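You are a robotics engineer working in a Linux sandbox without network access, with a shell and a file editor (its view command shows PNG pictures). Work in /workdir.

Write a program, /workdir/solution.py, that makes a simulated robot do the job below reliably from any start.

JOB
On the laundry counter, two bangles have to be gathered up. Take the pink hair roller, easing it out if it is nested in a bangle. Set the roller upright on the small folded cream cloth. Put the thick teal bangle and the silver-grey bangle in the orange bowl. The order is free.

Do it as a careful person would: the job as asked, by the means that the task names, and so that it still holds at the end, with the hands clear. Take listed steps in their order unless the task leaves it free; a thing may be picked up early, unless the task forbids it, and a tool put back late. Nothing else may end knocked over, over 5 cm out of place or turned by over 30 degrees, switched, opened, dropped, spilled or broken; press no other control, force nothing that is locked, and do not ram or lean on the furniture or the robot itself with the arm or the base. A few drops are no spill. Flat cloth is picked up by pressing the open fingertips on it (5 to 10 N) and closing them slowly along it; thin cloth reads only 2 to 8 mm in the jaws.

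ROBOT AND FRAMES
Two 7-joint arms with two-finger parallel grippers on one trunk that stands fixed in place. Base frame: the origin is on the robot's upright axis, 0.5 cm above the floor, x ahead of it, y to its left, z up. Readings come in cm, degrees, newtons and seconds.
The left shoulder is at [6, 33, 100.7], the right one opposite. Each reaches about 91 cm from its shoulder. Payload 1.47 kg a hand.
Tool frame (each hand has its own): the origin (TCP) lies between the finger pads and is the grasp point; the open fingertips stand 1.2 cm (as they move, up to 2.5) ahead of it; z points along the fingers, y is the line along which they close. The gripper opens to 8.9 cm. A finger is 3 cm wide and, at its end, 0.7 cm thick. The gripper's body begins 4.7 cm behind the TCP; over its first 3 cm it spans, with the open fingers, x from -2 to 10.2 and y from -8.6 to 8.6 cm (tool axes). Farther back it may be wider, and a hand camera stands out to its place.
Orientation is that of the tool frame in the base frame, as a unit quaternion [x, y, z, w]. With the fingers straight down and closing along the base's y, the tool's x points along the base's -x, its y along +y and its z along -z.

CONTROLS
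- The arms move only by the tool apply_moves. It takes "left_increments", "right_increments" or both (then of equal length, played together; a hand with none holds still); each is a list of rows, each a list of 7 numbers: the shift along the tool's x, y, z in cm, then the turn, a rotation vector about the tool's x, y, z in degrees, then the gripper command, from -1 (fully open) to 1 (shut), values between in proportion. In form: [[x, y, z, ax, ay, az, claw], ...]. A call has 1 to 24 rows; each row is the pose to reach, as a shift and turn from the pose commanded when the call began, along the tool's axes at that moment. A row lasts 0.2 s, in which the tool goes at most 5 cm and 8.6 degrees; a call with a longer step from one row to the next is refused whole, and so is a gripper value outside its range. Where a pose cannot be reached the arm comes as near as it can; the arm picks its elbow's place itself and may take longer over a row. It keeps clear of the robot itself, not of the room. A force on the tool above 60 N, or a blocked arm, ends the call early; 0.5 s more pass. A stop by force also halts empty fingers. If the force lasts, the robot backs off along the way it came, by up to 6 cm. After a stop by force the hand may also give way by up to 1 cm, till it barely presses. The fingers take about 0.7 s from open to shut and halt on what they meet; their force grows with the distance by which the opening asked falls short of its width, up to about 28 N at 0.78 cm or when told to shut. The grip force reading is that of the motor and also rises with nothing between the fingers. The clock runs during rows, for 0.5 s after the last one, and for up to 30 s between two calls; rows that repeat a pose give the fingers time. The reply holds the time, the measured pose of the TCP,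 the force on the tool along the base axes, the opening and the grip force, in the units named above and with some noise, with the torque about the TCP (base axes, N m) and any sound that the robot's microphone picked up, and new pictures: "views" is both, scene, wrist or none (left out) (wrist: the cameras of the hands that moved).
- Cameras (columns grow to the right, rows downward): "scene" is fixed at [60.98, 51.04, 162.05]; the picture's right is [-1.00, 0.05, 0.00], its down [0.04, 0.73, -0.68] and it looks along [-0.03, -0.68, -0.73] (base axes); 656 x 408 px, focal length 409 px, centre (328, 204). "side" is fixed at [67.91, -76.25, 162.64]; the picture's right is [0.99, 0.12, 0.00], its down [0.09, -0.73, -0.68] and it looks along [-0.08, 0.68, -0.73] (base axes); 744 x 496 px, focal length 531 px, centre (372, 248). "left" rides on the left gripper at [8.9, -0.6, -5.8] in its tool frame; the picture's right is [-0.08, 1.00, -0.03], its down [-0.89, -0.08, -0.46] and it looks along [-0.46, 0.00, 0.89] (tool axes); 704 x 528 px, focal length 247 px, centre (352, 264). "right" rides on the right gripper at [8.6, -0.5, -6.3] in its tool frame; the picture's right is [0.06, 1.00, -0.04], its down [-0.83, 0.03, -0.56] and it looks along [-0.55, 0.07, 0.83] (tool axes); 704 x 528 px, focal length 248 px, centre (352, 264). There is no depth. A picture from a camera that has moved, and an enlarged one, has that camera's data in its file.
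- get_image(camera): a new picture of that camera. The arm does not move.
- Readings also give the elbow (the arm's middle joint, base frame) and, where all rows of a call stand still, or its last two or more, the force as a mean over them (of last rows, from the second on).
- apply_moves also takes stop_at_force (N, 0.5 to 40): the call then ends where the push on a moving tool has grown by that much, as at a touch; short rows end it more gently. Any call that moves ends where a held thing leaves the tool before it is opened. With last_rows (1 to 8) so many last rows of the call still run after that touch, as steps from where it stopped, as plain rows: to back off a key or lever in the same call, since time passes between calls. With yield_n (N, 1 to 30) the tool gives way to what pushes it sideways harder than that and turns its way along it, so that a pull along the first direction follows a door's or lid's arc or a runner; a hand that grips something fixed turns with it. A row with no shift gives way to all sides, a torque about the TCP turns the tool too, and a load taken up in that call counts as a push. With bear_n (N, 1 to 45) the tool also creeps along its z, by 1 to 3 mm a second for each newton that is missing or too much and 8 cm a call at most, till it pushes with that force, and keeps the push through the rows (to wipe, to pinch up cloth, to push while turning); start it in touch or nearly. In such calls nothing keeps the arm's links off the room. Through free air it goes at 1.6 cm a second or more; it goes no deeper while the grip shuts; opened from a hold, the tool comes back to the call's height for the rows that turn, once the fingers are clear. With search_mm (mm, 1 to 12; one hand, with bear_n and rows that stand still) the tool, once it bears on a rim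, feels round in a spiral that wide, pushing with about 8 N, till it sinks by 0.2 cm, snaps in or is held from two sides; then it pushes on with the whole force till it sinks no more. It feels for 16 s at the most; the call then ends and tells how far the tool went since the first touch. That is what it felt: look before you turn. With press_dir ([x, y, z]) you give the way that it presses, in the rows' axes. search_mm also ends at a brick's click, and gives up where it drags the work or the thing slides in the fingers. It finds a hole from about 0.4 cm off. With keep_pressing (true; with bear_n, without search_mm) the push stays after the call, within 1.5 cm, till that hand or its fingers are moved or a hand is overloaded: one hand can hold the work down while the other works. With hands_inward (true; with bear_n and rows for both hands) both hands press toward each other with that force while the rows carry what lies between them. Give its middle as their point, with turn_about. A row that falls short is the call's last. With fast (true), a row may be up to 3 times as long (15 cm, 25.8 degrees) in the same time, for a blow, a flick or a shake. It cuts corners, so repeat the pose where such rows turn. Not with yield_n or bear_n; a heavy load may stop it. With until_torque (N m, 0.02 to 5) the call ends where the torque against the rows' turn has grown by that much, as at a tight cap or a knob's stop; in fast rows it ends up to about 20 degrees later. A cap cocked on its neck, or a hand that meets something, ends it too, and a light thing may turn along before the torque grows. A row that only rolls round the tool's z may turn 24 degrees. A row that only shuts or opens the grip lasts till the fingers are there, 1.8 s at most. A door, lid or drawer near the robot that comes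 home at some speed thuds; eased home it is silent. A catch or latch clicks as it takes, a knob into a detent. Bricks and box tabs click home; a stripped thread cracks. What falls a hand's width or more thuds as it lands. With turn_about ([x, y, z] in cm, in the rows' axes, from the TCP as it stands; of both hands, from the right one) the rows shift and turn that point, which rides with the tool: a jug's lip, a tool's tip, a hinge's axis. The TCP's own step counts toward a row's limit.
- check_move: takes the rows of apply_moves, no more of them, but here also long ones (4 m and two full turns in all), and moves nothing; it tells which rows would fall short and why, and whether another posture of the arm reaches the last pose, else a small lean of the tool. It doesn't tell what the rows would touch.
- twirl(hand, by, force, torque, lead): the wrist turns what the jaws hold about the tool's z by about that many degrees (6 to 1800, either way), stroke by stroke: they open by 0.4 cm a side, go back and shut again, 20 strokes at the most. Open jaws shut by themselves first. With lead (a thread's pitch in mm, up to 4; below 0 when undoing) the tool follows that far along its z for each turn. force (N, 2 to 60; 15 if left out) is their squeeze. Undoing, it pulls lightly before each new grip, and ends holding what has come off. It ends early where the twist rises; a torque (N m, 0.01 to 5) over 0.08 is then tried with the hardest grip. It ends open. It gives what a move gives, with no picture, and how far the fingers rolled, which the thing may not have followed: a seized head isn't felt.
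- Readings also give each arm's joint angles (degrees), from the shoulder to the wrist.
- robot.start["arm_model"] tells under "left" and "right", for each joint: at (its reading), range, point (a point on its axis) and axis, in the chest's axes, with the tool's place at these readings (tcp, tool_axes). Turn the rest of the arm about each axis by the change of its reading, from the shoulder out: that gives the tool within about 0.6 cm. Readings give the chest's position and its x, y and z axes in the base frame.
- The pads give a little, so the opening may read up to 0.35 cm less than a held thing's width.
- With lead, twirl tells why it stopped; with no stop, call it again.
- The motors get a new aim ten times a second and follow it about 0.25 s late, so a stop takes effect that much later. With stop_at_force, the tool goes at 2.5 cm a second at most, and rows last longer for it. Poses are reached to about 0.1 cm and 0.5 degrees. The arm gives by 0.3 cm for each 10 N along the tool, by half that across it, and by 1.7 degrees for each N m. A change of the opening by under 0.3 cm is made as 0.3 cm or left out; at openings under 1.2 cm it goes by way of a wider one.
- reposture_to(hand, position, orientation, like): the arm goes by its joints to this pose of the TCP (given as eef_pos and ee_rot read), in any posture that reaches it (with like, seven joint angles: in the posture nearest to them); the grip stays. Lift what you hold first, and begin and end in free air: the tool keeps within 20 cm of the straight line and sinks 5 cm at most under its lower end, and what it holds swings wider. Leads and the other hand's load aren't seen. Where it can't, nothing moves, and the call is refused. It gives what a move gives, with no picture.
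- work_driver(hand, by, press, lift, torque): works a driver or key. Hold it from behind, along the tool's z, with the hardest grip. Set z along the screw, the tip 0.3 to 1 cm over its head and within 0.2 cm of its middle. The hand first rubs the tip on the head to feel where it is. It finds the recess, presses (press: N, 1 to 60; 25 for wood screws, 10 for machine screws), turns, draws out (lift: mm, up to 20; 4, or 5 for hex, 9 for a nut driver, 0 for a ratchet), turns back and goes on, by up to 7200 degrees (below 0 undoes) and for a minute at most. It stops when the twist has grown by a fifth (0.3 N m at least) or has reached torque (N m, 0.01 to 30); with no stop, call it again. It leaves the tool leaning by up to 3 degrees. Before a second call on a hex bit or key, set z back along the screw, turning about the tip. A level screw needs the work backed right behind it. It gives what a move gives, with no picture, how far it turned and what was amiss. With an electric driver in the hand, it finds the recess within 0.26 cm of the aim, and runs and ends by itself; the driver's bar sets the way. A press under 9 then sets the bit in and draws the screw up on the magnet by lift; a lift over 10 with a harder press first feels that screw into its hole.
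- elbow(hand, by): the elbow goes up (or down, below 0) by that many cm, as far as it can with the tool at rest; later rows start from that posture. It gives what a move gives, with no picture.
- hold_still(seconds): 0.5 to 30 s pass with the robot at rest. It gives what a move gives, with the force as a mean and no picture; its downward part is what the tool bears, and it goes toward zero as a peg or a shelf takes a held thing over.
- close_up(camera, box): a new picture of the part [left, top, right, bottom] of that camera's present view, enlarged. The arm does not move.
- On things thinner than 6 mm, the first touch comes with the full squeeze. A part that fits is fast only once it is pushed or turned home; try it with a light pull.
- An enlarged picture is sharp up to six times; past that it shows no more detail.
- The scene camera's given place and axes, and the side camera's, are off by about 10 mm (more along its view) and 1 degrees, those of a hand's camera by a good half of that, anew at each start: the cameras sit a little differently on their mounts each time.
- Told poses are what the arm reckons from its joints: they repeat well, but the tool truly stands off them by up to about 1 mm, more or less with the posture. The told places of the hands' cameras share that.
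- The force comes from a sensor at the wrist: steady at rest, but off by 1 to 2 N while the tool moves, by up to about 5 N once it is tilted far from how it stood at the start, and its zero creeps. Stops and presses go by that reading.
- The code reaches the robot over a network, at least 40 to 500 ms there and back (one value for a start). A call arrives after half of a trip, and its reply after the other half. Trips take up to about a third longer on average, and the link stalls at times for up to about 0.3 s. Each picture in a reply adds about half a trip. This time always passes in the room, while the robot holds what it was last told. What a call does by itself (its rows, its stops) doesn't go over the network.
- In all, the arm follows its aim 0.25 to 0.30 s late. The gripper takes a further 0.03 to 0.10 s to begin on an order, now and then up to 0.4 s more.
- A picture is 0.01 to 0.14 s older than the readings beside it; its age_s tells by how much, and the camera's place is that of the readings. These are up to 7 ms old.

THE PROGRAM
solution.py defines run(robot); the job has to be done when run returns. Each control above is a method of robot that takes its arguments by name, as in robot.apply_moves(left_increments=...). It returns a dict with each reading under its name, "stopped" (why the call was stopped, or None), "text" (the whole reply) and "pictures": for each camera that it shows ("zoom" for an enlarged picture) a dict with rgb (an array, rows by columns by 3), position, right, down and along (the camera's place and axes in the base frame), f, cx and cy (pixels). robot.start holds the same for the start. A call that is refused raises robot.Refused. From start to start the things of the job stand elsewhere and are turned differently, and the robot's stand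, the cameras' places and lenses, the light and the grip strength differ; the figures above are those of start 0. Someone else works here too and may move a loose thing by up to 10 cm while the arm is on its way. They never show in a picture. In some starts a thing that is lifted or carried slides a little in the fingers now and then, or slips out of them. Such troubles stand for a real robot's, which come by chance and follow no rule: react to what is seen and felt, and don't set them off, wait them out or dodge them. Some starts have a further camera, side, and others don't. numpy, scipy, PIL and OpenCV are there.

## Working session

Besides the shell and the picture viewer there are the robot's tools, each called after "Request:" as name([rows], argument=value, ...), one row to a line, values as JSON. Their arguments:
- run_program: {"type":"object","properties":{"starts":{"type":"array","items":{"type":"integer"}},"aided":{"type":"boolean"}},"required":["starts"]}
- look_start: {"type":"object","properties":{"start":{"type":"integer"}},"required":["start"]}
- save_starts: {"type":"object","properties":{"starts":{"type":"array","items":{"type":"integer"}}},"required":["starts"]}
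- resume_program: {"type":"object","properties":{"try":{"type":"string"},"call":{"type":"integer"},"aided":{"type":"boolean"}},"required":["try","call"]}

Start 0 reads:
time: 0.0
left_eef_pos: [32.06, -0.53, 123.33]
left_ee_rot: [0.0, 1.0, -0.001, -0.001]
left_ft_force: [0.0, 0.0, 0.0]
left_moment: [0.0, 0.0, 0.0]
left_gripper_width: 8.88
left_gripper_force: 0.0
left_joint angles: [49.0, -1.1, 2.9, 73.2, 0.2, 108.0, -127.9]
left_elbow: [8.91, 29.31, 130.12]
right_eef_pos: [30.75, -24.16, 114.97]
right_ee_rot: [-0.001, 1.0, 0.002, 0.0]
right_ft_force: [0.0, 0.0, 0.0]
right_moment: [0.0, 0.0, 0.0]
right_gripper_width: 8.88
right_gripper_force: 0.1
right_joint angles: [62.7, -44.3, -23.2, 119.1, -16.2, 102.3, -138.0]
right_elbow: [0.0, -49.11, 124.99]
chest position: [0.0, 0.0, 100.69]
chest axes: [[1.0, 0.0001, 0.0], [-0.0001, 1.0, 0.0], [0.0, 0.0, 1.0]]
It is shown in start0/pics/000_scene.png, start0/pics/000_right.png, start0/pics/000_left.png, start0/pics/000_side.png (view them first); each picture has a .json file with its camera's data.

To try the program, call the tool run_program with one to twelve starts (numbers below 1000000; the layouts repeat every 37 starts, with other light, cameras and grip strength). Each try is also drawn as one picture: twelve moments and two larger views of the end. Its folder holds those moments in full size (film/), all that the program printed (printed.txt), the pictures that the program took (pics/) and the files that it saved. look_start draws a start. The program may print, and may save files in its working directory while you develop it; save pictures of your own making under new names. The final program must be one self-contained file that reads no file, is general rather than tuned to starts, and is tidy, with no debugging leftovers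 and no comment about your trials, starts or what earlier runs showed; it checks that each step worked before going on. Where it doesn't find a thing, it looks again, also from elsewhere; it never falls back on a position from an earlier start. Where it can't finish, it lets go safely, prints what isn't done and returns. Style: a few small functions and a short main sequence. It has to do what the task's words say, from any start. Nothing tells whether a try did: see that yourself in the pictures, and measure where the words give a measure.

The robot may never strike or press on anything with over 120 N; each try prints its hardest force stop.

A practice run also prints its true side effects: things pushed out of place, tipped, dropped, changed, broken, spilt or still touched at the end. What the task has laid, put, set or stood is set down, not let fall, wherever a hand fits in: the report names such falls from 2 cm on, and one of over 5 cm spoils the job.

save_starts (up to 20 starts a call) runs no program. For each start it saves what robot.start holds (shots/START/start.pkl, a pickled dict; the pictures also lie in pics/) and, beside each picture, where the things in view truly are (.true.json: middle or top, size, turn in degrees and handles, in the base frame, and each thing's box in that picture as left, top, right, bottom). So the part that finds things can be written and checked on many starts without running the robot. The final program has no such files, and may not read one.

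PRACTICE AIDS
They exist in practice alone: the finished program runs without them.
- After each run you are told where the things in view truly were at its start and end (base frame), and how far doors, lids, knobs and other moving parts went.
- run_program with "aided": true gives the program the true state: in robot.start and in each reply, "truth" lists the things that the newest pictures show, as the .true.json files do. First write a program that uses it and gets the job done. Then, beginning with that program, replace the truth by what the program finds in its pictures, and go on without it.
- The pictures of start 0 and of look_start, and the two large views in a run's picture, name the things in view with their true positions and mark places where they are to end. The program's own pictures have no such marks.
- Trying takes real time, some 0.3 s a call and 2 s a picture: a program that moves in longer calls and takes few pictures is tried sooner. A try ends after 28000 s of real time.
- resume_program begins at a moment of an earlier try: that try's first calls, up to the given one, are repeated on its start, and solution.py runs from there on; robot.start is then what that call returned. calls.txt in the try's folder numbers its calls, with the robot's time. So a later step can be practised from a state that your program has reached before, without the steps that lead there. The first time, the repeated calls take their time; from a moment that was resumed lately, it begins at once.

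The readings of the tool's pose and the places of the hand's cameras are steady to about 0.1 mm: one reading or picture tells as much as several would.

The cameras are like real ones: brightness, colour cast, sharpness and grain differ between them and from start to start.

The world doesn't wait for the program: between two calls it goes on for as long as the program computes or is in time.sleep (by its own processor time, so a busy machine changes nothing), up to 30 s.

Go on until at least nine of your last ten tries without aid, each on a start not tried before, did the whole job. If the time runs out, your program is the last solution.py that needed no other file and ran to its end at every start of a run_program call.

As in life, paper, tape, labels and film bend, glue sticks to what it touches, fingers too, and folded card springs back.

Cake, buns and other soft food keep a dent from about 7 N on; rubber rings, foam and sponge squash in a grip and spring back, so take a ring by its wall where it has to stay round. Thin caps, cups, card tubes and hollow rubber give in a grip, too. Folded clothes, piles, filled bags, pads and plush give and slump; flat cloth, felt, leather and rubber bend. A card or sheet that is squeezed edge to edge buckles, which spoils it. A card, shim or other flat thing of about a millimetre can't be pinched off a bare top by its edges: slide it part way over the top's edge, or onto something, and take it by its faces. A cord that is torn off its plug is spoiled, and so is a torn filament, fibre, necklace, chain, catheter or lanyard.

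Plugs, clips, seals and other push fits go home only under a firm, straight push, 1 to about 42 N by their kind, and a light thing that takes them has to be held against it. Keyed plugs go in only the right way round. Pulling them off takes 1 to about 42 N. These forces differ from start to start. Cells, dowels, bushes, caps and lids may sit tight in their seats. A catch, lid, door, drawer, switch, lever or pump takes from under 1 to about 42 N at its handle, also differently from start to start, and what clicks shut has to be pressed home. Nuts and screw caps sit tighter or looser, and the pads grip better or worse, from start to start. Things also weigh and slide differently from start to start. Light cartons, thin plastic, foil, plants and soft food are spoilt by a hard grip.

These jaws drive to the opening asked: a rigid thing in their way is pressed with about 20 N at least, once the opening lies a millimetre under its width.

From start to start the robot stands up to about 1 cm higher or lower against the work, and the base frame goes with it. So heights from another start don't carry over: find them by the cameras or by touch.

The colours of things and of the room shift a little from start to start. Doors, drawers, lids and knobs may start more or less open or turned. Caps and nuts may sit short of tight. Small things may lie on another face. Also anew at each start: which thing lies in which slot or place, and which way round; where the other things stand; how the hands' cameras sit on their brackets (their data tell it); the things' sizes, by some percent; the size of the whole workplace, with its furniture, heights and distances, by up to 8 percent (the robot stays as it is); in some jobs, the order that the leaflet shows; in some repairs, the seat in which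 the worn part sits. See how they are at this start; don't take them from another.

```bash
cd /workdir; ls -laR . | head -50; cat start0/pics/*.json; nproc; free -g; python3 -c "import cv2, scipy, numpy; print(cv2.__version__, scipy.__version__, numpy.__version__)"; pip list 2>/dev/null | head -50
```

```text
.:
total 16
drwxr-xr-x  4 agent agent 4096 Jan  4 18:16 .
drwxr-xr-x 22 root  root  4096 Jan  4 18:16 ..
drwxr-xr-x  2 agent agent 4096 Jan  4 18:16 pics
drwxr-xr-x  3 agent agent 4096 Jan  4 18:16 start0

./pics:
total 8
drwxr-xr-x 2 agent agent 4096 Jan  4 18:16 .
drwxr-xr-x 4 agent agent 4096 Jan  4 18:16 ..

./start0:
total 12
drwxr-xr-x 3 agent agent 4096 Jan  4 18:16 .
drwxr-xr-x 4 agent agent 4096 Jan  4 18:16 ..
drwxr-xr-x 2 agent agent 4096 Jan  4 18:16 pics

./start0/pics:
total 1968
drwxr-xr-x 2 agent agent   4096 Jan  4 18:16 .
drwxr-xr-x 3 agent agent   4096 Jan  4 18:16 ..
-rw-r--r-- 1 agent agent    195 Jan  1  1970 000_left.json
-rw-r--r-- 1 agent agent 497336 Jan  1  1970 000_left.png
-rw-r--r-- 1 agent agent    194 Jan  1  1970 000_right.json
-rw-r--r-- 1 agent agent 443388 Jan  1  1970 000_right.png
-rw-r--r-- 1 agent agent    194 Jan  1  1970 000_scene.json
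-rw-r--r-- 1 agent agent 431261 Jan  1  1970 000_scene.png
-rw-r--r-- 1 agent agent    196 Jan  1  1970 000_side.json
-rw-r--r-- 1 agent agent 610183 Jan  1  1970 000_side.png
{"position": [23.11, -0.94, 129.22], "right": [0.077, 0.9965, 0.0312], "down": [0.887, -0.0828, 0.4542], "along": [0.4552, -0.0073, -0.8904], "f": 246.7, "cx": 352.0, "cy": 264.0, "age_s": 0.024}{"position": [22.12, -24.77, 121.33], "right": [-0.064, 0.9971, 0.0415], "down": [0.8301, 0.03, 0.5567], "along": [0.5539, 0.0701, -0.8297], "f": 247.8, "cx": 352.0, "cy": 264.0, "age_s": 0.032}{"position": [60.98, 51.04, 162.05], "right": [-0.9987, 0.0509, 0.0], "down": [0.0371, 0.728, -0.6845], "along": [-0.0348, -0.6837, -0.729], "f": 408.9, "cx": 328.0, "cy": 204.0, "age_s": 0.111}{"position": [67.91, -76.25, 162.64], "right": [0.9927, 0.1204, 0.0], "down": [0.0882, -0.7274, -0.6806], "along": [-0.0819, 0.6756, -0.7327], "f": 530.6, "cx": 372.0, "cy": 248.0, "age_s": 0.081}2
               total        used        free      shared  buff/cache   available
Mem:               3           0           3           0           0           3
Swap:              0           0           0
4.12.0 1.16.1 2.3.5
```

View /workdir/start0/pics/000_scene.png

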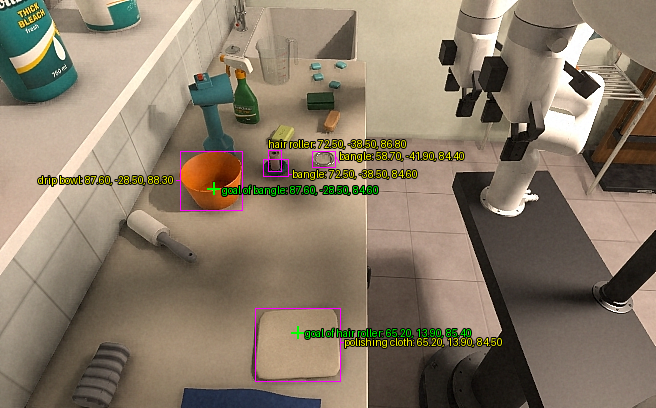

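View /workdir/start0/pics/000_right.png

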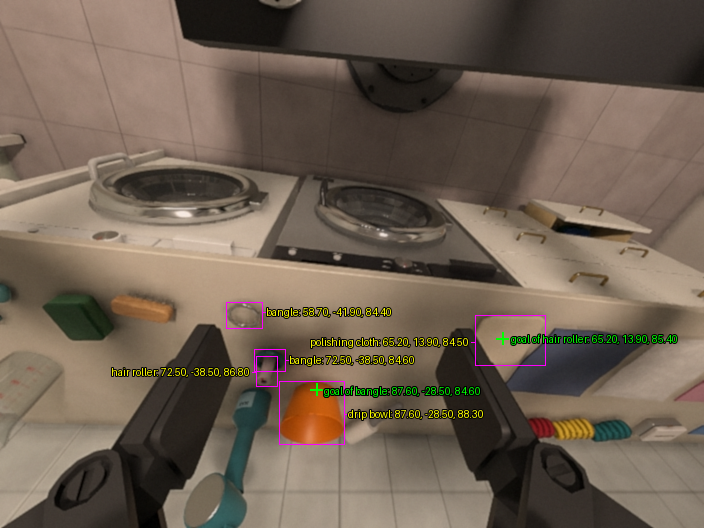

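View /workdir/start0/pics/000_left.png

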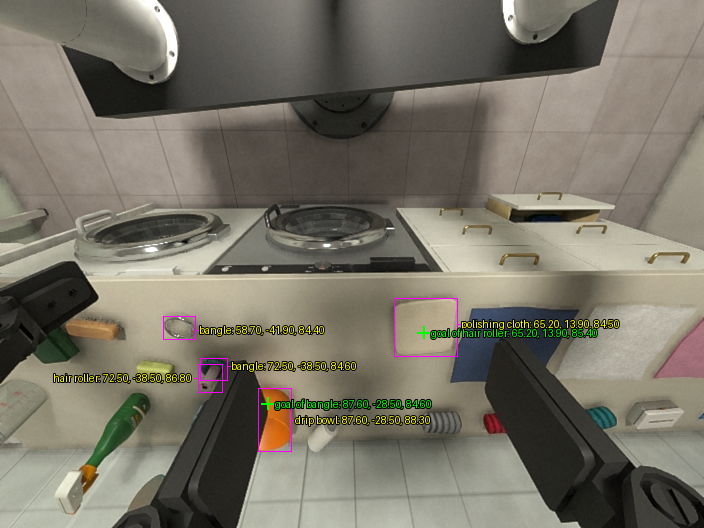

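View /workdir/start0/pics/000_side.png

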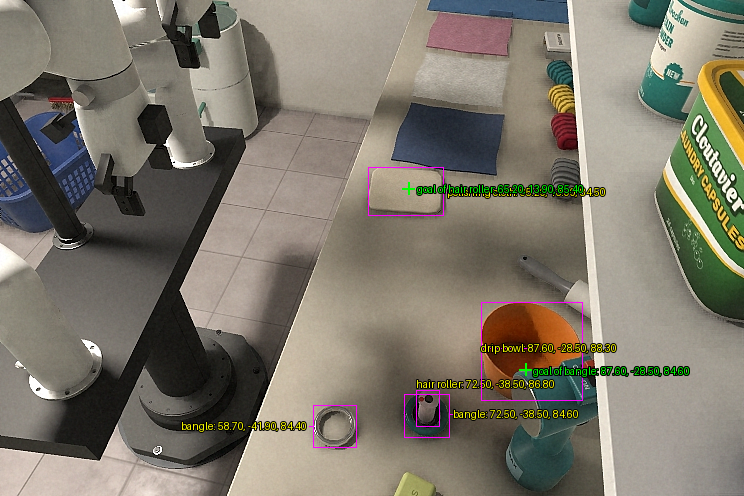

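Request:
save_starts(starts=[0,1,2,3,4,5,6,7,8,9,10,11,12,13,14,15,16,17,18,19])

```text
shots/0: start.pkl, pics/000_scene.true.json, pics/000_right.true.json, pics/000_left.true.json, pics/000_side.true.json
shots/1: start.pkl, pics/000_scene.true.json, pics/000_right.true.json, pics/000_left.true.json, pics/000_side.true.json
shots/2: start.pkl, pics/000_scene.true.json, pics/000_right.true.json, pics/000_left.true.json, pics/000_side.true.json
shots/3: start.pkl, pics/000_scene.true.json, pics/000_right.true.json, pics/000_left.true.json, pics/000_side.true.json
shots/4: start.pkl, pics/000_scene.true.json, pics/000_right.true.json, pics/000_left.true.json, pics/000_side.true.json
shots/5: start.pkl, pics/000_scene.true.json, pics/000_right.true.json, pics/000_left.true.json, pics/000_side.true.json
shots/6: start.pkl, pics/000_scene.true.json, pics/000_right.true.json, pics/000_left.true.json, pics/000_side.true.json
shots/7: start.pkl, pics/000_scene.true.json, pics/000_right.true.json, pics/000_left.true.json, pics/000_side.true.json
shots/8: start.pkl, pics/000_scene.true.json, pics/000_right.true.json, pics/000_left.true.json, pics/000_side.true.json
shots/9: start.pkl, pics/000_scene.true.json, pics/000_right.true.json, pics/000_left.true.json, pics/000_side.true.json
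shots/10: start.pkl, pics/000_scene.true.json, pics/000_right.true.json, pics/000_left.true.json, pics/000_side.true.json
shots/11: start.pkl, pics/000_scene.true.json, pics/000_right.true.json, pics/000_left.true.json, pics/000_side.true.json
shots/12: start.pkl, pics/000_scene.true.json, pics/000_right.true.json, pics/000_left.true.json, pics/000_side.true.json
shots/13: start.pkl, pics/000_scene.true.json, pics/000_right.true.json, pics/000_left.true.json, pics/000_side.true.json
shots/14: start.pkl, pics/000_scene.true.json, pics/000_right.true.json, pics/000_left.true.json, pics/000_side.true.json
shots/15: start.pkl, pics/000_scene.true.json, pics/000_right.true.json, pics/000_left.true.json, pics/000_side.true.json
shots/16: start.pkl, pics/000_scene.true.json, pics/000_right.true.json, pics/000_left.true.json, pics/000_side.true.json
shots/17: start.pkl, pics/000_scene.true.json, pics/000_right.true.json, pics/000_left.true.json, pics/000_side.true.json
shots/18: start.pkl, pics/000_scene.true.json, pics/000_right.true.json, pics/000_left.true.json, pics/000_side.true.json
shots/19: start.pkl, pics/000_scene.true.json, pics/000_right.true.json, pics/000_left.true.json, pics/000_side.true.json
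```

```bash
cd /workdir; ls shots/1 shots/1/pics; cat shots/0/pics/000_scene.true.json; echo; python3 -c "
import pickle
d=pickle.load(open('shots/0/start.pkl','rb'))
for k,v in d.items():
    if k!='pictures': print(k, repr(v))
for k,v in d['pictures'].items():
    print(k,{a:(b if a!='rgb' else (b.shape,b.dtype)) for a,b in v.items()})
"
```

```text
shots/1:
pics
start.pkl

shots/1/pics:
000_left.json
000_left.png
000_left.true.json
000_right.json
000_right.png
000_right.true.json
000_scene.json
000_scene.png
000_scene.true.json
000_side.json
000_side.png
000_side.true.json
{"time_s": 0.0, "things": [{"name": "hair roller", "centre": [72.5, -38.5, 86.8], "size": [3.1, 3.1, 5.8], "yaw": -171.0, "tilt": 0, "foot_top_z": [83.9, 89.7], "box": [268, 150, 281, 171]}, {"name": "polishing cloth", "centre": [65.2, 13.9, 84.5], "size": [13.6, 15.5, 1.2], "yaw": -89.0, "tilt": 0, "foot_top_z": [83.9, 85.1], "box": [255, 308, 340, 381]}, {"name": "bangle", "centre": [72.5, -38.5, 84.6], "size": [7.9, 7.9, 1.8], "yaw": -171.0, "tilt": 0, "foot_top_z": [83.7, 85.5], "box": [263, 159, 288, 176]}, {"name": "drip bowl", "centre": [87.6, -28.5, 88.3], "size": [15.3, 15.0, 8.7], "yaw": 8.0, "tilt": 0, "foot_top_z": [83.9, 92.6], "box": [180, 151, 242, 210]}, {"name": "bangle", "centre": [58.7, -41.9, 84.4], "size": [7.3, 7.3, 1.3], "yaw": 110.0, "tilt": 0, "foot_top_z": [83.8, 85.0], "box": [312, 151, 335, 167]}]}
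stopped None
text 'time: 0.0\nleft_eef_pos: [32.06, -0.53, 123.33]\nleft_ee_rot: [0.0, 1.0, -0.001, -0.001]\nleft_ft_force: [0.0, 0.0, 0.0]\nleft_moment: [0.0, 0.0, 0.0]\nleft_gripper_width: 8.88\nleft_gripper_force: 0.0\nleft_joint angles: [49.0, -1.1, 2.9, 73.2, 0.2, 108.0, -127.9]\nleft_elbow: [8.91, 29.31, 130.12]\nright_eef_pos: [30.75, -24.16, 114.97]\nright_ee_rot: [-0.001, 1.0, 0.002, 0.0]\nright_ft_force: [0.0, 0.0, 0.0]\nright_moment: [0.0, 0.0, 0.0]\nright_gripper_width: 8.88\nright_gripper_force: 0.1\nright_joint angles: [62.7, -44.3, -23.2, 119.1, -16.2, 102.3, -138.0]\nright_elbow: [0.0, -49.11, 124.99]\nchest position: [0.0, 0.0, 100.69]\nchest axes: [[1.0, 0.0001, 0.0], [-0.0001, 1.0, 0.0], [0.0, 0.0, 1.0]]'
time 0.0
left_eef_pos [32.06, -0.53, 123.33]
left_ee_rot [0.0, 1.0, -0.001, -0.001]
left_ft_force [0.0, 0.0, 0.0]
left_moment [0.0, 0.0, 0.0]
left_gripper_width 8.88
left_gripper_force 0.0
left_joint angles [49.0, -1.1, 2.9, 73.2, 0.2, 108.0, -127.9]
left_elbow [8.91, 29.31, 130.12]
right_eef_pos [30.75, -24.16, 114.97]
right_ee_rot [-0.001, 1.0, 0.002, 0.0]
right_ft_force [0.0, 0.0, 0.0]
right_moment [0.0, 0.0, 0.0]
right_gripper_width 8.88
right_gripper_force 0.1
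right_joint angles [62.7, -44.3, -23.2, 119.1, -16.2, 102.3, -138.0]
right_elbow [0.0, -49.11, 124.99]
chest position [0.0, 0.0, 100.69]
chest axes [[1.0, 0.0001, 0.0], [-0.0001, 1.0, 0.0], [0.0, 0.0, 1.0]]
arm_model {'left': {'at': [49.04, -1.11, 2.95, 73.17, 0.21, 107.99, -127.94], 'range': [[-175.0, 175.0], [-116.0, 118.0], [-175.0, 175.0], [-3.0, 181.0], [-175.0, 175.0], [-95.0, 178.0], [-175.0, 175.0]], 'point': [[6.0, 33.0, 0.0], [6.0, 33.0, 0.0], [5.63, 33.43, 29.29], [8.86, 29.29, 29.4], [27.44, 5.49, 47.32], [27.44, 5.49, 47.32], [32.09, -0.51, 37.62]], 'axis': [[0.0, 0.0, -1.0], [0.7552, 0.6555, 0.0], [0.0127, -0.0146, -0.9998], [0.7879, 0.6158, 0.001], [-0.5856, 0.7498, -0.3081], [0.7886, 0.6149, -0.0025], [0.0024, 0.001, 1.0]], 'slides': [False, False, False, False, False, False, False], 'tcp': [32.05, -0.53, 22.64], 'tool_axes': [[-1.0, -0.0001, 0.0024], [-0.0001, 1.0, -0.001], [-0.0024, -0.001, -1.0]]}, 'right': {'at': [62.74, -44.35, -23.15, 119.07, -16.2, 102.3, -137.97], 'range': [[-175.0, 175.0], [-116.0, 118.0], [-175.0, 175.0], [-3.0, 181.0], [-175.0, 175.0], [-95.0, 178.0], [-175.0, 175.0]], 'point': [[6.0, -33.0, 0.0], [6.0, -33.0, 0.0], [-3.38, -51.21, 20.95], [0.04, -49.08, 24.33], [25.12, -29.32, 38.93], [25.12, -29.32, 38.93], [30.75, -24.19, 29.24]], 'axis': [[0.0, 0.0, 1.0], [-0.889, 0.458, 0.0], [-0.3201, -0.6214, 0.7151], [-0.6886, 0.6711, 0.2748], [0.7242, 0.6554, 0.2144], [-0.6714, 0.7411, 0.0024], [-0.0006, 0.0027, -1.0]], 'slides': [False, False, False, False, False, False, False], 'tcp': [30.74, -24.15, 14.26], 'tool_axes': [[-1.0, -0.0025, 0.0006], [-0.0024, 1.0, 0.0027], [-0.0006, 0.0027, -1.0]]}}
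scene {'position': array([ 60.98,  51.04, 162.05]), 'right': array([-0.9987,  0.0509,  0.    ]), 'down': array([ 0.0371,  0.728 , -0.6845]), 'along': array([-0.0348, -0.6837, -0.729 ]), 'f': 408.9, 'cx': 328.0, 'cy': 204.0, 'age_s': 0.111, 'rgb': ((408, 656, 3), dtype('uint8'))}
right {'position': array([ 22.12, -24.77, 121.33]), 'right': array([-0.064 ,  0.9971,  0.0415]), 'down': array([0.8301, 0.03  , 0.5567]), 'along': array([ 0.5539,  0.0701, -0.8297]), 'f': 247.8, 'cx': 352.0, 'cy': 264.0, 'age_s': 0.032, 'rgb': ((528, 704, 3), dtype('uint8'))}
left {'position': array([ 23.11,  -0.94, 129.22]), 'right': array([0.077 , 0.9965, 0.0312]), 'down': array([ 0.887 , -0.0828,  0.4542]), 'along': array([ 0.4552, -0.0073, -0.8904]), 'f': 246.7, 'cx': 352.0, 'cy': 264.0, 'age_s': 0.024, 'rgb': ((528, 704, 3), dtype('uint8'))}
side {'position': array([ 67.91, -76.25, 162.64]), 'right': array([0.9927, 0.1204, 0.    ]), 'down': array([ 0.0882, -0.7274, -0.6806]), 'along': array([-0.0819,  0.6756, -0.7327]), 'f': 530.6, 'cx': 372.0, 'cy': 248.0, 'age_s': 0.081, 'rgb': ((496, 744, 3), dtype('uint8'))}
```

```bash
cd /workdir; python3 -c "
import json,glob,pickle
for s in range(20):
    seen={}
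    for f in glob.glob(f'shots/{s}/pics/*.true.json'):
        j=json.load(open(f))
        for t in (j if isinstance(j,list) else j.get('things',j)):
            t=dict(t); t.pop('box',None)
            seen[json.dumps(t)]=1
    d=pickle.load(open(f'shots/{s}/start.pkl','rb'))
    print(s, d['left_eef_pos'], d['right_eef_pos'], {k:list(v['position']) for k,v in d['pictures'].items() if k in('scene','side')})
    for k in sorted(seen): print('   ',k)
"
```

```text
0 [32.06, -0.53, 123.33] [30.75, -24.16, 114.97] {'scene': [np.float64(60.98), np.float64(51.04), np.float64(162.05)], 'side': [np.float64(67.91), np.float64(-76.25), np.float64(162.64)]}
    {"name": "bangle", "centre": [58.7, -41.9, 84.4], "size": [7.3, 7.3, 1.3], "yaw": 110.0, "tilt": 0, "foot_top_z": [83.8, 85.0]}
    {"name": "bangle", "centre": [72.5, -38.5, 84.6], "size": [7.9, 7.9, 1.8], "yaw": -171.0, "tilt": 0, "foot_top_z": [83.7, 85.5]}
    {"name": "drip bowl", "centre": [87.6, -28.5, 88.3], "size": [15.3, 15.0, 8.7], "yaw": 8.0, "tilt": 0, "foot_top_z": [83.9, 92.6]}
    {"name": "hair roller", "centre": [72.5, -38.5, 86.8], "size": [3.1, 3.1, 5.8], "yaw": -171.0, "tilt": 0, "foot_top_z": [83.9, 89.7]}
    {"name": "polishing cloth", "centre": [65.2, 13.9, 84.5], "size": [13.6, 15.5, 1.2], "yaw": -89.0, "tilt": 0, "foot_top_z": [83.9, 85.1]}
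1 [38.73, 6.0, 124.39] [26.35, -18.18, 133.33] {'scene': [np.float64(94.62), np.float64(54.45), np.float64(181.11)], 'side': [np.float64(81.71), np.float64(-80.0), np.float64(223.19)]}
    {"name": "bangle", "centre": [64.7, -39.1, 96.0], "size": [8.2, 8.2, 1.4], "yaw": 43.0, "tilt": 0, "foot_top_z": [95.3, 96.8]}
    {"name": "bangle", "centre": [65.2, -12.9, 96.4], "size": [8.9, 8.9, 2.0], "yaw": 22.0, "tilt": 2, "foot_top_z": [95.2, 97.6]}
    {"name": "drip bowl", "centre": [81.5, -22.5, 100.4], "size": [17.2, 16.8, 9.8], "yaw": -67.0, "tilt": 0, "foot_top_z": [95.5, 105.3]}
    {"name": "hair roller", "centre": [64.5, -13.1, 98.7], "size": [3.4, 3.4, 6.5], "yaw": 14.0, "tilt": 0, "foot_top_z": [95.5, 102.0]}
    {"name": "polishing cloth", "centre": [82.2, 19.1, 96.2], "size": [15.3, 17.5, 1.3], "yaw": -84.0, "tilt": 0, "foot_top_z": [95.5, 96.8]}
    {"name": "tumble dryer program dial", "centre": [53.8, -3.5, 84.4], "handles": [[53.5, -3.5, 84.4]], "moves": "turns", "axis": [1.0, -0.07, 0.0], "pivot": [54.9, -3.6, 84.4], "now": -0.0, "shut_open": [0.0, 315.0]}
2 [31.6, 4.96, 122.72] [25.45, -19.42, 129.78] {'scene': [np.float64(69.15), np.float64(52.7), np.float64(184.25)], 'side': [np.float64(15.28), np.float64(-43.45), np.float64(192.47)]}
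    {"name": "bangle", "centre": [58.4, -27.3, 94.7], "size": [8.8, 8.8, 1.9], "yaw": -15.0, "tilt": 0, "foot_top_z": [93.7, 95.7]}
    {"name": "bangle", "centre": [60.5, -39.0, 94.5], "size": [8.1, 8.1, 1.4], "yaw": -78.0, "tilt": 0, "foot_top_z": [93.8, 95.2]}
    {"name": "drip bowl", "centre": [77.2, -27.7, 98.8], "size": [17.0, 16.6, 9.6], "yaw": -104.0, "tilt": 0, "foot_top_z": [94.0, 103.6]}
    {"name": "hair roller", "centre": [58.5, -26.7, 97.1], "size": [3.4, 3.4, 6.4], "yaw": -18.0, "tilt": 0, "foot_top_z": [94.0, 100.3]}
    {"name": "polishing cloth", "centre": [83.6, 10.1, 94.6], "size": [15.1, 17.2, 1.3], "yaw": 70.0, "tilt": 0, "foot_top_z": [94.0, 95.2]}
3 [26.53, 37.9, 130.43] [31.88, 3.18, 122.52] {'scene': [np.float64(-2.64), np.float64(110.26), np.float64(159.18)], 'side': [np.float64(99.19), np.float64(-2.4), np.float64(162.89)]}
    {"name": "bangle", "centre": [41.3, 44.1, 94.5], "size": [8.8, 8.8, 1.9], "yaw": -110.0, "tilt": 0, "foot_top_z": [93.5, 95.5]}
    {"name": "bangle", "centre": [68.1, 26.7, 94.3], "size": [8.1, 8.1, 1.4], "yaw": -14.0, "tilt": 0, "foot_top_z": [93.6, 95.0]}
    {"name": "drip bowl", "centre": [55.8, 59.8, 98.6], "size": [17.0, 16.6, 9.6], "yaw": 40.0, "tilt": 0, "foot_top_z": [93.8, 103.4]}
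    {"name": "hair roller", "centre": [41.0, 44.2, 97.0], "size": [3.4, 3.4, 6.4], "yaw": -101.0, "tilt": 0, "foot_top_z": [93.8, 100.1]}
    {"name": "polishing cloth", "centre": [18.9, 63.6, 94.4], "size": [15.1, 17.2, 1.3], "yaw": -78.0, "tilt": 0, "foot_top_z": [93.8, 95.0]}
4 [37.99, 9.59, 119.13] [29.23, -13.14, 127.53] {'scene': [np.float64(84.21), np.float64(-49.93), np.float64(183.04)], 'side': [np.float64(69.67), np.float64(47.85), np.float64(183.02)]}
    {"name": "bangle", "centre": [59.6, -35.6, 91.1], "size": [7.9, 7.9, 1.4], "yaw": 120.0, "tilt": 0, "foot_top_z": [90.5, 91.8]}
    {"name": "bangle", "centre": [66.6, 2.4, 91.3], "size": [8.5, 8.5, 1.9], "yaw": 77.0, "tilt": 0, "foot_top_z": [90.4, 92.3]}
    {"name": "drip bowl", "centre": [76.5, -28.7, 95.3], "size": [16.6, 16.2, 9.4], "yaw": 81.0, "tilt": 0, "foot_top_z": [90.6, 100.0]}
    {"name": "hair roller", "centre": [67.0, 2.8, 93.7], "size": [3.3, 3.3, 6.2], "yaw": 73.0, "tilt": 0, "foot_top_z": [90.6, 96.8]}
    {"name": "polishing cloth", "centre": [63.6, 24.3, 91.2], "size": [14.7, 16.8, 1.2], "yaw": -171.0, "tilt": 0, "foot_top_z": [90.6, 91.9]}
    {"name": "tumble dryer program dial", "centre": [55.5, 0.1, 79.9], "handles": [[55.3, 0.1, 79.9]], "moves": "turns", "axis": [1.0, 0.06, 0.0], "pivot": [56.5, 0.1, 79.9], "now": -0.0, "shut_open": [0.0, 315.0]}
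5 [34.93, 17.69, 111.5] [37.65, -10.75, 114.22] {'scene': [np.float64(78.88), np.float64(101.99), np.float64(169.13)], 'side': [np.float64(70.32), np.float64(-67.76), np.float64(149.55)]}
    {"name": "bangle", "centre": [58.9, 8.1, 80.9], "size": [7.6, 7.6, 1.7], "yaw": -45.0, "tilt": 0, "foot_top_z": [80.1, 81.8]}
    {"name": "bangle", "centre": [69.3, -22.6, 80.8], "size": [7.0, 7.0, 1.2], "yaw": -43.0, "tilt": 0, "foot_top_z": [80.1, 81.4]}
    {"name": "drip bowl", "centre": [73.3, 1.3, 84.5], "size": [14.8, 14.4, 8.4], "yaw": -88.0, "tilt": 0, "foot_top_z": [80.3, 88.7]}
    {"name": "hair roller", "centre": [58.9, 8.1, 83.1], "size": [3.0, 3.0, 5.5], "yaw": -45.0, "tilt": 0, "foot_top_z": [80.3, 85.8]}
    {"name": "polishing cloth", "centre": [68.5, 26.8, 80.8], "size": [13.1, 14.9, 1.1], "yaw": -13.0, "tilt": 0, "foot_top_z": [80.3, 81.4]}
6 [37.41, 11.55, 117.28] [33.6, -20.15, 113.69] {'scene': [np.float64(63.6), np.float64(52.89), np.float64(155.95)], 'side': [np.float64(48.48), np.float64(-57.4), np.float64(167.48)]}
    {"name": "bangle", "centre": [62.6, -35.0, 82.7], "size": [7.1, 7.1, 1.2], "yaw": -13.0, "tilt": 0, "foot_top_z": [82.0, 83.3]}
    {"name": "bangle", "centre": [68.7, -12.6, 82.8], "size": [7.7, 7.7, 1.7], "yaw": -92.0, "tilt": 0, "foot_top_z": [82.0, 83.7]}
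    {"name": "drip bowl", "centre": [91.1, -14.3, 86.4], "size": [15.0, 14.6, 8.5], "yaw": 13.0, "tilt": 0, "foot_top_z": [82.2, 90.7]}
    {"name": "hair roller", "centre": [68.7, -12.6, 85.0], "size": [3.0, 3.0, 5.6], "yaw": -92.0, "tilt": 0, "foot_top_z": [82.2, 87.8]}
    {"name": "polishing cloth", "centre": [65.4, 10.0, 82.7], "size": [13.3, 15.1, 1.1], "yaw": -20.0, "tilt": 0, "foot_top_z": [82.2, 83.3]}
7 [29.43, 12.61, 127.22] [30.52, -9.72, 127.07] {'scene': [np.float64(67.2), np.float64(-78.01), np.float64(166.2)], 'side': [np.float64(23.77), np.float64(76.56), np.float64(162.86)]}
    {"name": "bangle", "centre": [64.0, 8.7, 91.7], "size": [8.5, 8.5, 1.9], "yaw": -83.0, "tilt": 0, "foot_top_z": [90.7, 92.6]}
    {"name": "bangle", "centre": [79.0, -30.1, 91.5], "size": [7.9, 7.9, 1.4], "yaw": 169.0, "tilt": 0, "foot_top_z": [90.8, 92.2]}
    {"name": "drip bowl", "centre": [83.7, -13.6, 95.7], "size": [16.6, 16.2, 9.4], "yaw": -163.0, "tilt": 0, "foot_top_z": [91.0, 100.4]}
    {"name": "hair roller", "centre": [63.5, 8.6, 94.1], "size": [3.3, 3.3, 6.2], "yaw": -89.0, "tilt": 0, "foot_top_z": [91.0, 97.2]}
    {"name": "polishing cloth", "centre": [78.8, 31.4, 91.6], "size": [14.7, 16.8, 1.2], "yaw": -42.0, "tilt": 0, "foot_top_z": [91.0, 92.2]}
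8 [31.29, 6.86, 123.36] [32.76, -62.8, 118.4] {'scene': [np.float64(71.64), np.float64(-96.15), np.float64(164.56)], 'side': [np.float64(17.19), np.float64(67.67), np.float64(153.95)]}
    {"name": "bangle", "centre": [65.2, -19.5, 84.7], "size": [7.9, 7.9, 1.7], "yaw": -65.0, "tilt": 0, "foot_top_z": [83.9, 85.6]}
    {"name": "bangle", "centre": [80.3, -9.4, 84.6], "size": [7.2, 7.2, 1.2], "yaw": 93.0, "tilt": 0, "foot_top_z": [83.9, 85.2]}
    {"name": "drip bowl", "centre": [85.0, -25.6, 88.4], "size": [15.3, 14.9, 8.7], "yaw": 101.0, "tilt": 0, "foot_top_z": [84.1, 92.7]}
    {"name": "hair roller", "centre": [65.2, -19.5, 86.9], "size": [3.1, 3.1, 5.7], "yaw": -65.0, "tilt": 0, "foot_top_z": [84.1, 89.8]}
    {"name": "polishing cloth", "centre": [67.7, 27.7, 84.7], "size": [13.6, 15.5, 1.1], "yaw": 129.0, "tilt": 0, "foot_top_z": [84.1, 85.2]}
9 [38.43, 7.82, 118.63] [33.51, -20.26, 124.29] {'scene': [np.float64(67.44), np.float64(44.63), np.float64(171.65)], 'side': [np.float64(55.7), np.float64(-79.35), np.float64(150.61)]}
    {"name": "bangle", "centre": [61.6, 3.5, 86.1], "size": [7.9, 7.9, 1.8], "yaw": -1.0, "tilt": 0, "foot_top_z": [85.2, 86.9]}
    {"name": "bangle", "centre": [79.5, -36.2, 85.9], "size": [7.3, 7.3, 1.3], "yaw": -143.0, "tilt": 0, "foot_top_z": [85.2, 86.5]}
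    {"name": "drip bowl", "centre": [81.2, -14.3, 89.8], "size": [15.4, 15.0, 8.7], "yaw": 24.0, "tilt": 0, "foot_top_z": [85.4, 94.1]}
    {"name": "hair roller", "centre": [61.6, 3.5, 88.3], "size": [3.1, 3.1, 5.8], "yaw": -1.0, "tilt": 0, "foot_top_z": [85.4, 91.2]}
    {"name": "polishing cloth", "centre": [61.7, 15.9, 86.0], "size": [13.7, 15.6, 1.2], "yaw": -72.0, "tilt": 0, "foot_top_z": [85.4, 86.6]}
10 [37.76, 10.34, 120.35] [35.01, -17.51, 121.81] {'scene': [np.float64(80.92), np.float64(-57.62), np.float64(159.2)], 'side': [np.float64(61.55), np.float64(56.57), np.float64(159.16)]}
    {"name": "bangle", "centre": [60.3, -7.7, 82.1], "size": [7.7, 7.7, 1.7], "yaw": -77.0, "tilt": 0, "foot_top_z": [81.3, 83.0]}
    {"name": "bangle", "centre": [62.1, -25.9, 82.0], "size": [7.1, 7.1, 1.2], "yaw": -114.0, "tilt": 0, "foot_top_z": [81.3, 82.6]}
    {"name": "drip bowl", "centre": [77.8, -8.6, 85.7], "size": [15.0, 14.6, 8.5], "yaw": 86.0, "tilt": 0, "foot_top_z": [81.5, 90.0]}
    {"name": "hair roller", "centre": [60.3, -7.7, 84.3], "size": [3.0, 3.0, 5.6], "yaw": -77.0, "tilt": 0, "foot_top_z": [81.5, 87.1]}
    {"name": "polishing cloth", "centre": [66.0, 16.3, 82.1], "size": [13.3, 15.2, 1.1], "yaw": 32.0, "tilt": 0, "foot_top_z": [81.5, 82.6]}
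11 [36.84, 13.2, 123.48] [29.8, -11.78, 126.13] {'scene': [np.float64(79.53), np.float64(62.63), np.float64(168.46)], 'side': [np.float64(84.83), np.float64(-54.45), np.float64(168.47)]}
    {"name": "bangle", "centre": [59.8, -26.0, 91.4], "size": [7.8, 7.8, 1.3], "yaw": 151.0, "tilt": 0, "foot_top_z": [90.7, 92.1]}
    {"name": "bangle", "centre": [68.0, 11.3, 91.6], "size": [8.5, 8.5, 1.9], "yaw": 93.0, "tilt": 0, "foot_top_z": [90.7, 92.6]}
    {"name": "drip bowl", "centre": [78.4, -12.9, 95.6], "size": [16.5, 16.1, 9.3], "yaw": 168.0, "tilt": 0, "foot_top_z": [90.9, 100.2]}
    {"name": "hair roller", "centre": [68.1, 11.5, 94.0], "size": [3.3, 3.3, 6.2], "yaw": 84.0, "tilt": 0, "foot_top_z": [90.9, 97.1]}
    {"name": "polishing cloth", "centre": [55.7, 28.2, 91.5], "size": [14.6, 16.7, 1.2], "yaw": 109.0, "tilt": 0, "foot_top_z": [90.9, 92.1]}
12 [35.64, 16.1, 118.8] [33.88, -19.76, 113.56] {'scene': [np.float64(76.31), np.float64(66.38), np.float64(148.59)], 'side': [np.float64(83.32), np.float64(-86.36), np.float64(188.63)]}
    {"name": "bangle", "centre": [62.1, -22.7, 82.8], "size": [7.2, 7.2, 1.2], "yaw": -75.0, "tilt": 0, "foot_top_z": [82.1, 83.4]}
    {"name": "bangle", "centre": [64.8, 1.1, 82.9], "size": [7.8, 7.8, 1.7], "yaw": -23.0, "tilt": 0, "foot_top_z": [82.1, 83.8]}
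    {"name": "drip bowl", "centre": [86.0, -8.3, 86.6], "size": [15.1, 14.7, 8.6], "yaw": 69.0, "tilt": 0, "foot_top_z": [82.3, 90.8]}
    {"name": "hair roller", "centre": [64.8, 1.1, 85.1], "size": [3.0, 3.0, 5.7], "yaw": -23.0, "tilt": 0, "foot_top_z": [82.3, 87.9]}
    {"name": "polishing cloth", "centre": [83.9, 10.9, 82.8], "size": [13.4, 15.3, 1.1], "yaw": -80.0, "tilt": 0, "foot_top_z": [82.3, 83.4]}
13 [38.14, 8.93, 122.0] [32.8, -21.42, 123.88] {'scene': [np.float64(78.27), np.float64(-109.69), np.float64(172.94)], 'side': [np.float64(29.72), np.float64(-52.73), np.float64(173.84)]}
    {"name": "bangle", "centre": [62.5, -34.5, 84.9], "size": [7.3, 7.3, 1.3], "yaw": 101.0, "tilt": 0, "foot_top_z": [84.2, 85.5]}
    {"name": "bangle", "centre": [68.9, -14.8, 85.1], "size": [8.0, 8.0, 1.8], "yaw": -168.0, "tilt": 0, "foot_top_z": [84.2, 86.0]}
    {"name": "drip bowl", "centre": [84.9, -8.3, 88.8], "size": [15.5, 15.1, 8.8], "yaw": -6.0, "tilt": 0, "foot_top_z": [84.4, 93.2]}
    {"name": "hair roller", "centre": [68.9, -14.8, 87.3], "size": [3.1, 3.1, 5.8], "yaw": -168.0, "tilt": 0, "foot_top_z": [84.4, 90.2]}
    {"name": "polishing cloth", "centre": [76.3, 14.1, 85.0], "size": [13.7, 15.7, 1.2], "yaw": -146.0, "tilt": 0, "foot_top_z": [84.4, 85.6]}
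14 [38.16, 8.81, 120.97] [31.04, -23.92, 124.45] {'scene': [np.float64(49.02), np.float64(-64.89), np.float64(187.41)], 'side': [np.float64(1.51), np.float64(-107.59), np.float64(174.81)]}
    {"name": "bangle", "centre": [50.6, -39.1, 92.9], "size": [8.0, 8.0, 1.4], "yaw": 11.0, "tilt": 0, "foot_top_z": [92.2, 93.6]}
    {"name": "bangle", "centre": [53.7, -2.3, 93.1], "size": [8.6, 8.6, 1.9], "yaw": -53.0, "tilt": 0, "foot_top_z": [92.2, 94.1]}
    {"name": "drip bowl", "centre": [57.0, -20.8, 97.2], "size": [16.8, 16.4, 9.5], "yaw": 174.0, "tilt": 0, "foot_top_z": [92.4, 101.9]}
    {"name": "hair roller", "centre": [53.9, -2.8, 95.5], "size": [3.4, 3.4, 6.3], "yaw": -40.0, "tilt": 0, "foot_top_z": [92.4, 98.7]}
    {"name": "polishing cloth", "centre": [75.3, 11.8, 93.0], "size": [14.9, 17.0, 1.3], "yaw": -25.0, "tilt": 0, "foot_top_z": [92.4, 93.7]}
15 [37.66, 10.64, 118.43] [31.31, -64.03, 114.88] {'scene': [np.float64(50.99), np.float64(-97.46), np.float64(161.96)], 'side': [np.float64(70.45), np.float64(69.34), np.float64(152.59)]}
    {"name": "bangle", "centre": [59.6, -17.2, 82.7], "size": [7.1, 7.1, 1.2], "yaw": 169.0, "tilt": 0, "foot_top_z": [82.1, 83.3]}
    {"name": "bangle", "centre": [72.7, -29.0, 82.9], "size": [7.6, 7.6, 1.7], "yaw": -84.0, "tilt": 0, "foot_top_z": [82.1, 83.8]}
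    {"name": "drip bowl", "centre": [82.5, -11.8, 86.5], "size": [14.9, 14.5, 8.4], "yaw": 136.0, "tilt": 0, "foot_top_z": [82.3, 90.7]}
    {"name": "hair roller", "centre": [72.7, -29.0, 85.1], "size": [3.0, 3.0, 5.6], "yaw": -84.0, "tilt": 0, "foot_top_z": [82.3, 87.9]}
    {"name": "polishing cloth", "centre": [62.1, 20.0, 82.8], "size": [13.2, 15.1, 1.1], "yaw": 85.0, "tilt": 0, "foot_top_z": [82.3, 83.4]}
16 [36.14, 15.01, 119.68] [36.7, -13.84, 118.65] {'scene': [np.float64(87.61), np.float64(-47.02), np.float64(164.88)], 'side': [np.float64(42.8), np.float64(53.27), np.float64(164.88)]}
    {"name": "bangle", "centre": [71.4, -21.2, 81.2], "size": [7.0, 7.0, 1.2], "yaw": 171.0, "tilt": 0, "foot_top_z": [80.6, 81.8]}
    {"name": "bangle", "centre": [89.1, 15.1, 81.4], "size": [7.6, 7.6, 1.7], "yaw": -151.0, "tilt": 0, "foot_top_z": [80.5, 82.2]}
    {"name": "drip bowl", "centre": [82.4, 5.0, 84.9], "size": [14.8, 14.5, 8.4], "yaw": 107.0, "tilt": 0, "foot_top_z": [80.7, 89.1]}
    {"name": "hair roller", "centre": [89.1, 15.1, 83.5], "size": [3.0, 3.0, 5.6], "yaw": -151.0, "tilt": 0, "foot_top_z": [80.7, 86.3]}
    {"name": "polishing cloth", "centre": [75.3, 26.1, 81.3], "size": [13.2, 15.0, 1.1], "yaw": 96.0, "tilt": 0, "foot_top_z": [80.7, 81.8]}
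17 [30.1, 10.84, 129.06] [36.81, -13.35, 122.28] {'scene': [np.float64(84.59), np.float64(-63.47), np.float64(182.57)], 'side': [np.float64(67.46), np.float64(58.37), np.float64(182.53)]}
    {"name": "bangle", "centre": [57.4, -11.5, 94.1], "size": [8.1, 8.1, 1.4], "yaw": 24.0, "tilt": 0, "foot_top_z": [93.4, 94.8]}
    {"name": "bangle", "centre": [63.6, 2.1, 94.3], "size": [8.8, 8.8, 2.0], "yaw": -42.0, "tilt": 0, "foot_top_z": [93.3, 95.3]}
    {"name": "drip bowl", "centre": [83.1, -21.3, 98.4], "size": [17.1, 16.6, 9.7], "yaw": -114.0, "tilt": 0, "foot_top_z": [93.5, 103.2]}
    {"name": "hair roller", "centre": [63.9, 1.9, 96.7], "size": [3.4, 3.4, 6.4], "yaw": -34.0, "tilt": 0, "foot_top_z": [93.5, 99.9]}
    {"name": "polishing cloth", "centre": [87.7, 16.3, 94.2], "size": [15.1, 17.3, 1.3], "yaw": -95.0, "tilt": 0, "foot_top_z": [93.5, 94.8]}
18 [26.4, 38.02, 124.11] [32.02, 0.97, 118.3] {'scene': [np.float64(104.08), np.float64(-3.39), np.float64(159.15)], 'side': [np.float64(-10.79), np.float64(80.59), np.float64(159.16)]}
    {"name": "bangle", "centre": [59.4, 14.3, 86.2], "size": [7.3, 7.3, 1.3], "yaw": -160.0, "tilt": 0, "foot_top_z": [85.6, 86.8]}
    {"name": "bangle", "centre": [61.3, 70.2, 86.4], "size": [7.9, 7.9, 1.8], "yaw": 39.0, "tilt": 0, "foot_top_z": [85.5, 87.3]}
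    {"name": "drip bowl", "centre": [73.1, 47.2, 90.1], "size": [15.4, 15.0, 8.7], "yaw": 149.0, "tilt": 0, "foot_top_z": [85.7, 94.5]}
    {"name": "hair roller", "centre": [61.3, 70.2, 88.6], "size": [3.1, 3.1, 5.8], "yaw": 39.0, "tilt": 0, "foot_top_z": [85.7, 91.5]}
    {"name": "polishing cloth", "centre": [33.5, 55.2, 86.3], "size": [13.7, 15.6, 1.2], "yaw": -86.0, "tilt": 0, "foot_top_z": [85.7, 86.9]}
19 [32.03, 0.45, 119.73] [30.58, -24.4, 127.97] {'scene': [np.float64(73.67), np.float64(-81.96), np.float64(169.51)], 'side': [np.float64(83.3), np.float64(78.65), np.float64(191.89)]}
    {"name": "bangle", "centre": [52.7, -22.7, 91.9], "size": [8.6, 8.6, 1.9], "yaw": -173.0, "tilt": 0, "foot_top_z": [91.0, 92.9]}
    {"name": "bangle", "centre": [57.0, -34.4, 91.7], "size": [7.9, 7.9, 1.4], "yaw": -78.0, "tilt": 0, "foot_top_z": [91.0, 92.4]}
    {"name": "drip bowl", "centre": [82.4, -26.7, 95.9], "size": [16.6, 16.2, 9.4], "yaw": -48.0, "tilt": 0, "foot_top_z": [91.2, 100.6]}
    {"name": "hair roller", "centre": [53.1, -22.9, 94.3], "size": [3.3, 3.3, 6.2], "yaw": -158.0, "tilt": 0, "foot_top_z": [91.2, 97.4]}
    {"name": "polishing cloth", "centre": [85.9, -0.6, 91.8], "size": [14.8, 16.8, 1.2], "yaw": 96.0, "tilt": 0, "foot_top_z": [91.2, 92.5]}
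```

```bash
cd /workdir; mkdir -p dev; cat > dev/mont.py <<'E'
import sys, cv2, numpy as np
def mont(files, out, cols=3, w=660, h=440, labels=None):
    ims=[]
    for i,f in enumerate(files):
        im=cv2.imread(f) if isinstance(f,str) else f
        s=min(w/im.shape[1],h/im.shape[0])
        im=cv2.resize(im,None,fx=s,fy=s,interpolation=cv2.INTER_AREA if s<1 else cv2.INTER_CUBIC)
        c=np.zeros((h,w,3),np.uint8); c[:min(h,im.shape[0]),:min(w,im.shape[1])]=im[:h,:w]
        lab=labels[i] if labels else (f if isinstance(f,str) else str(i))
        cv2.putText(c,str(lab),(4,14),0,0.45,(0,255,255),1)
        ims.append(c)
    while len(ims)%cols: ims.append(np.zeros((h,w,3),np.uint8))
    cv2.imwrite(out,np.vstack([np.hstack(ims[i:i+cols]) for i in range(0,len(ims),cols)]))
if __name__=='__main__':
    mont(sys.argv[2:],sys.argv[1])
E
python3 dev/mont.py dev/m1.jpg shots/{1,2,3,4,5,6,7,8,9}/pics/000_scene.png; python3 dev/mont.py dev/m2.jpg shots/{10,11,12,13,14,15,16,17,18}/pics/000_scene.png
```

```text
(no output)
```

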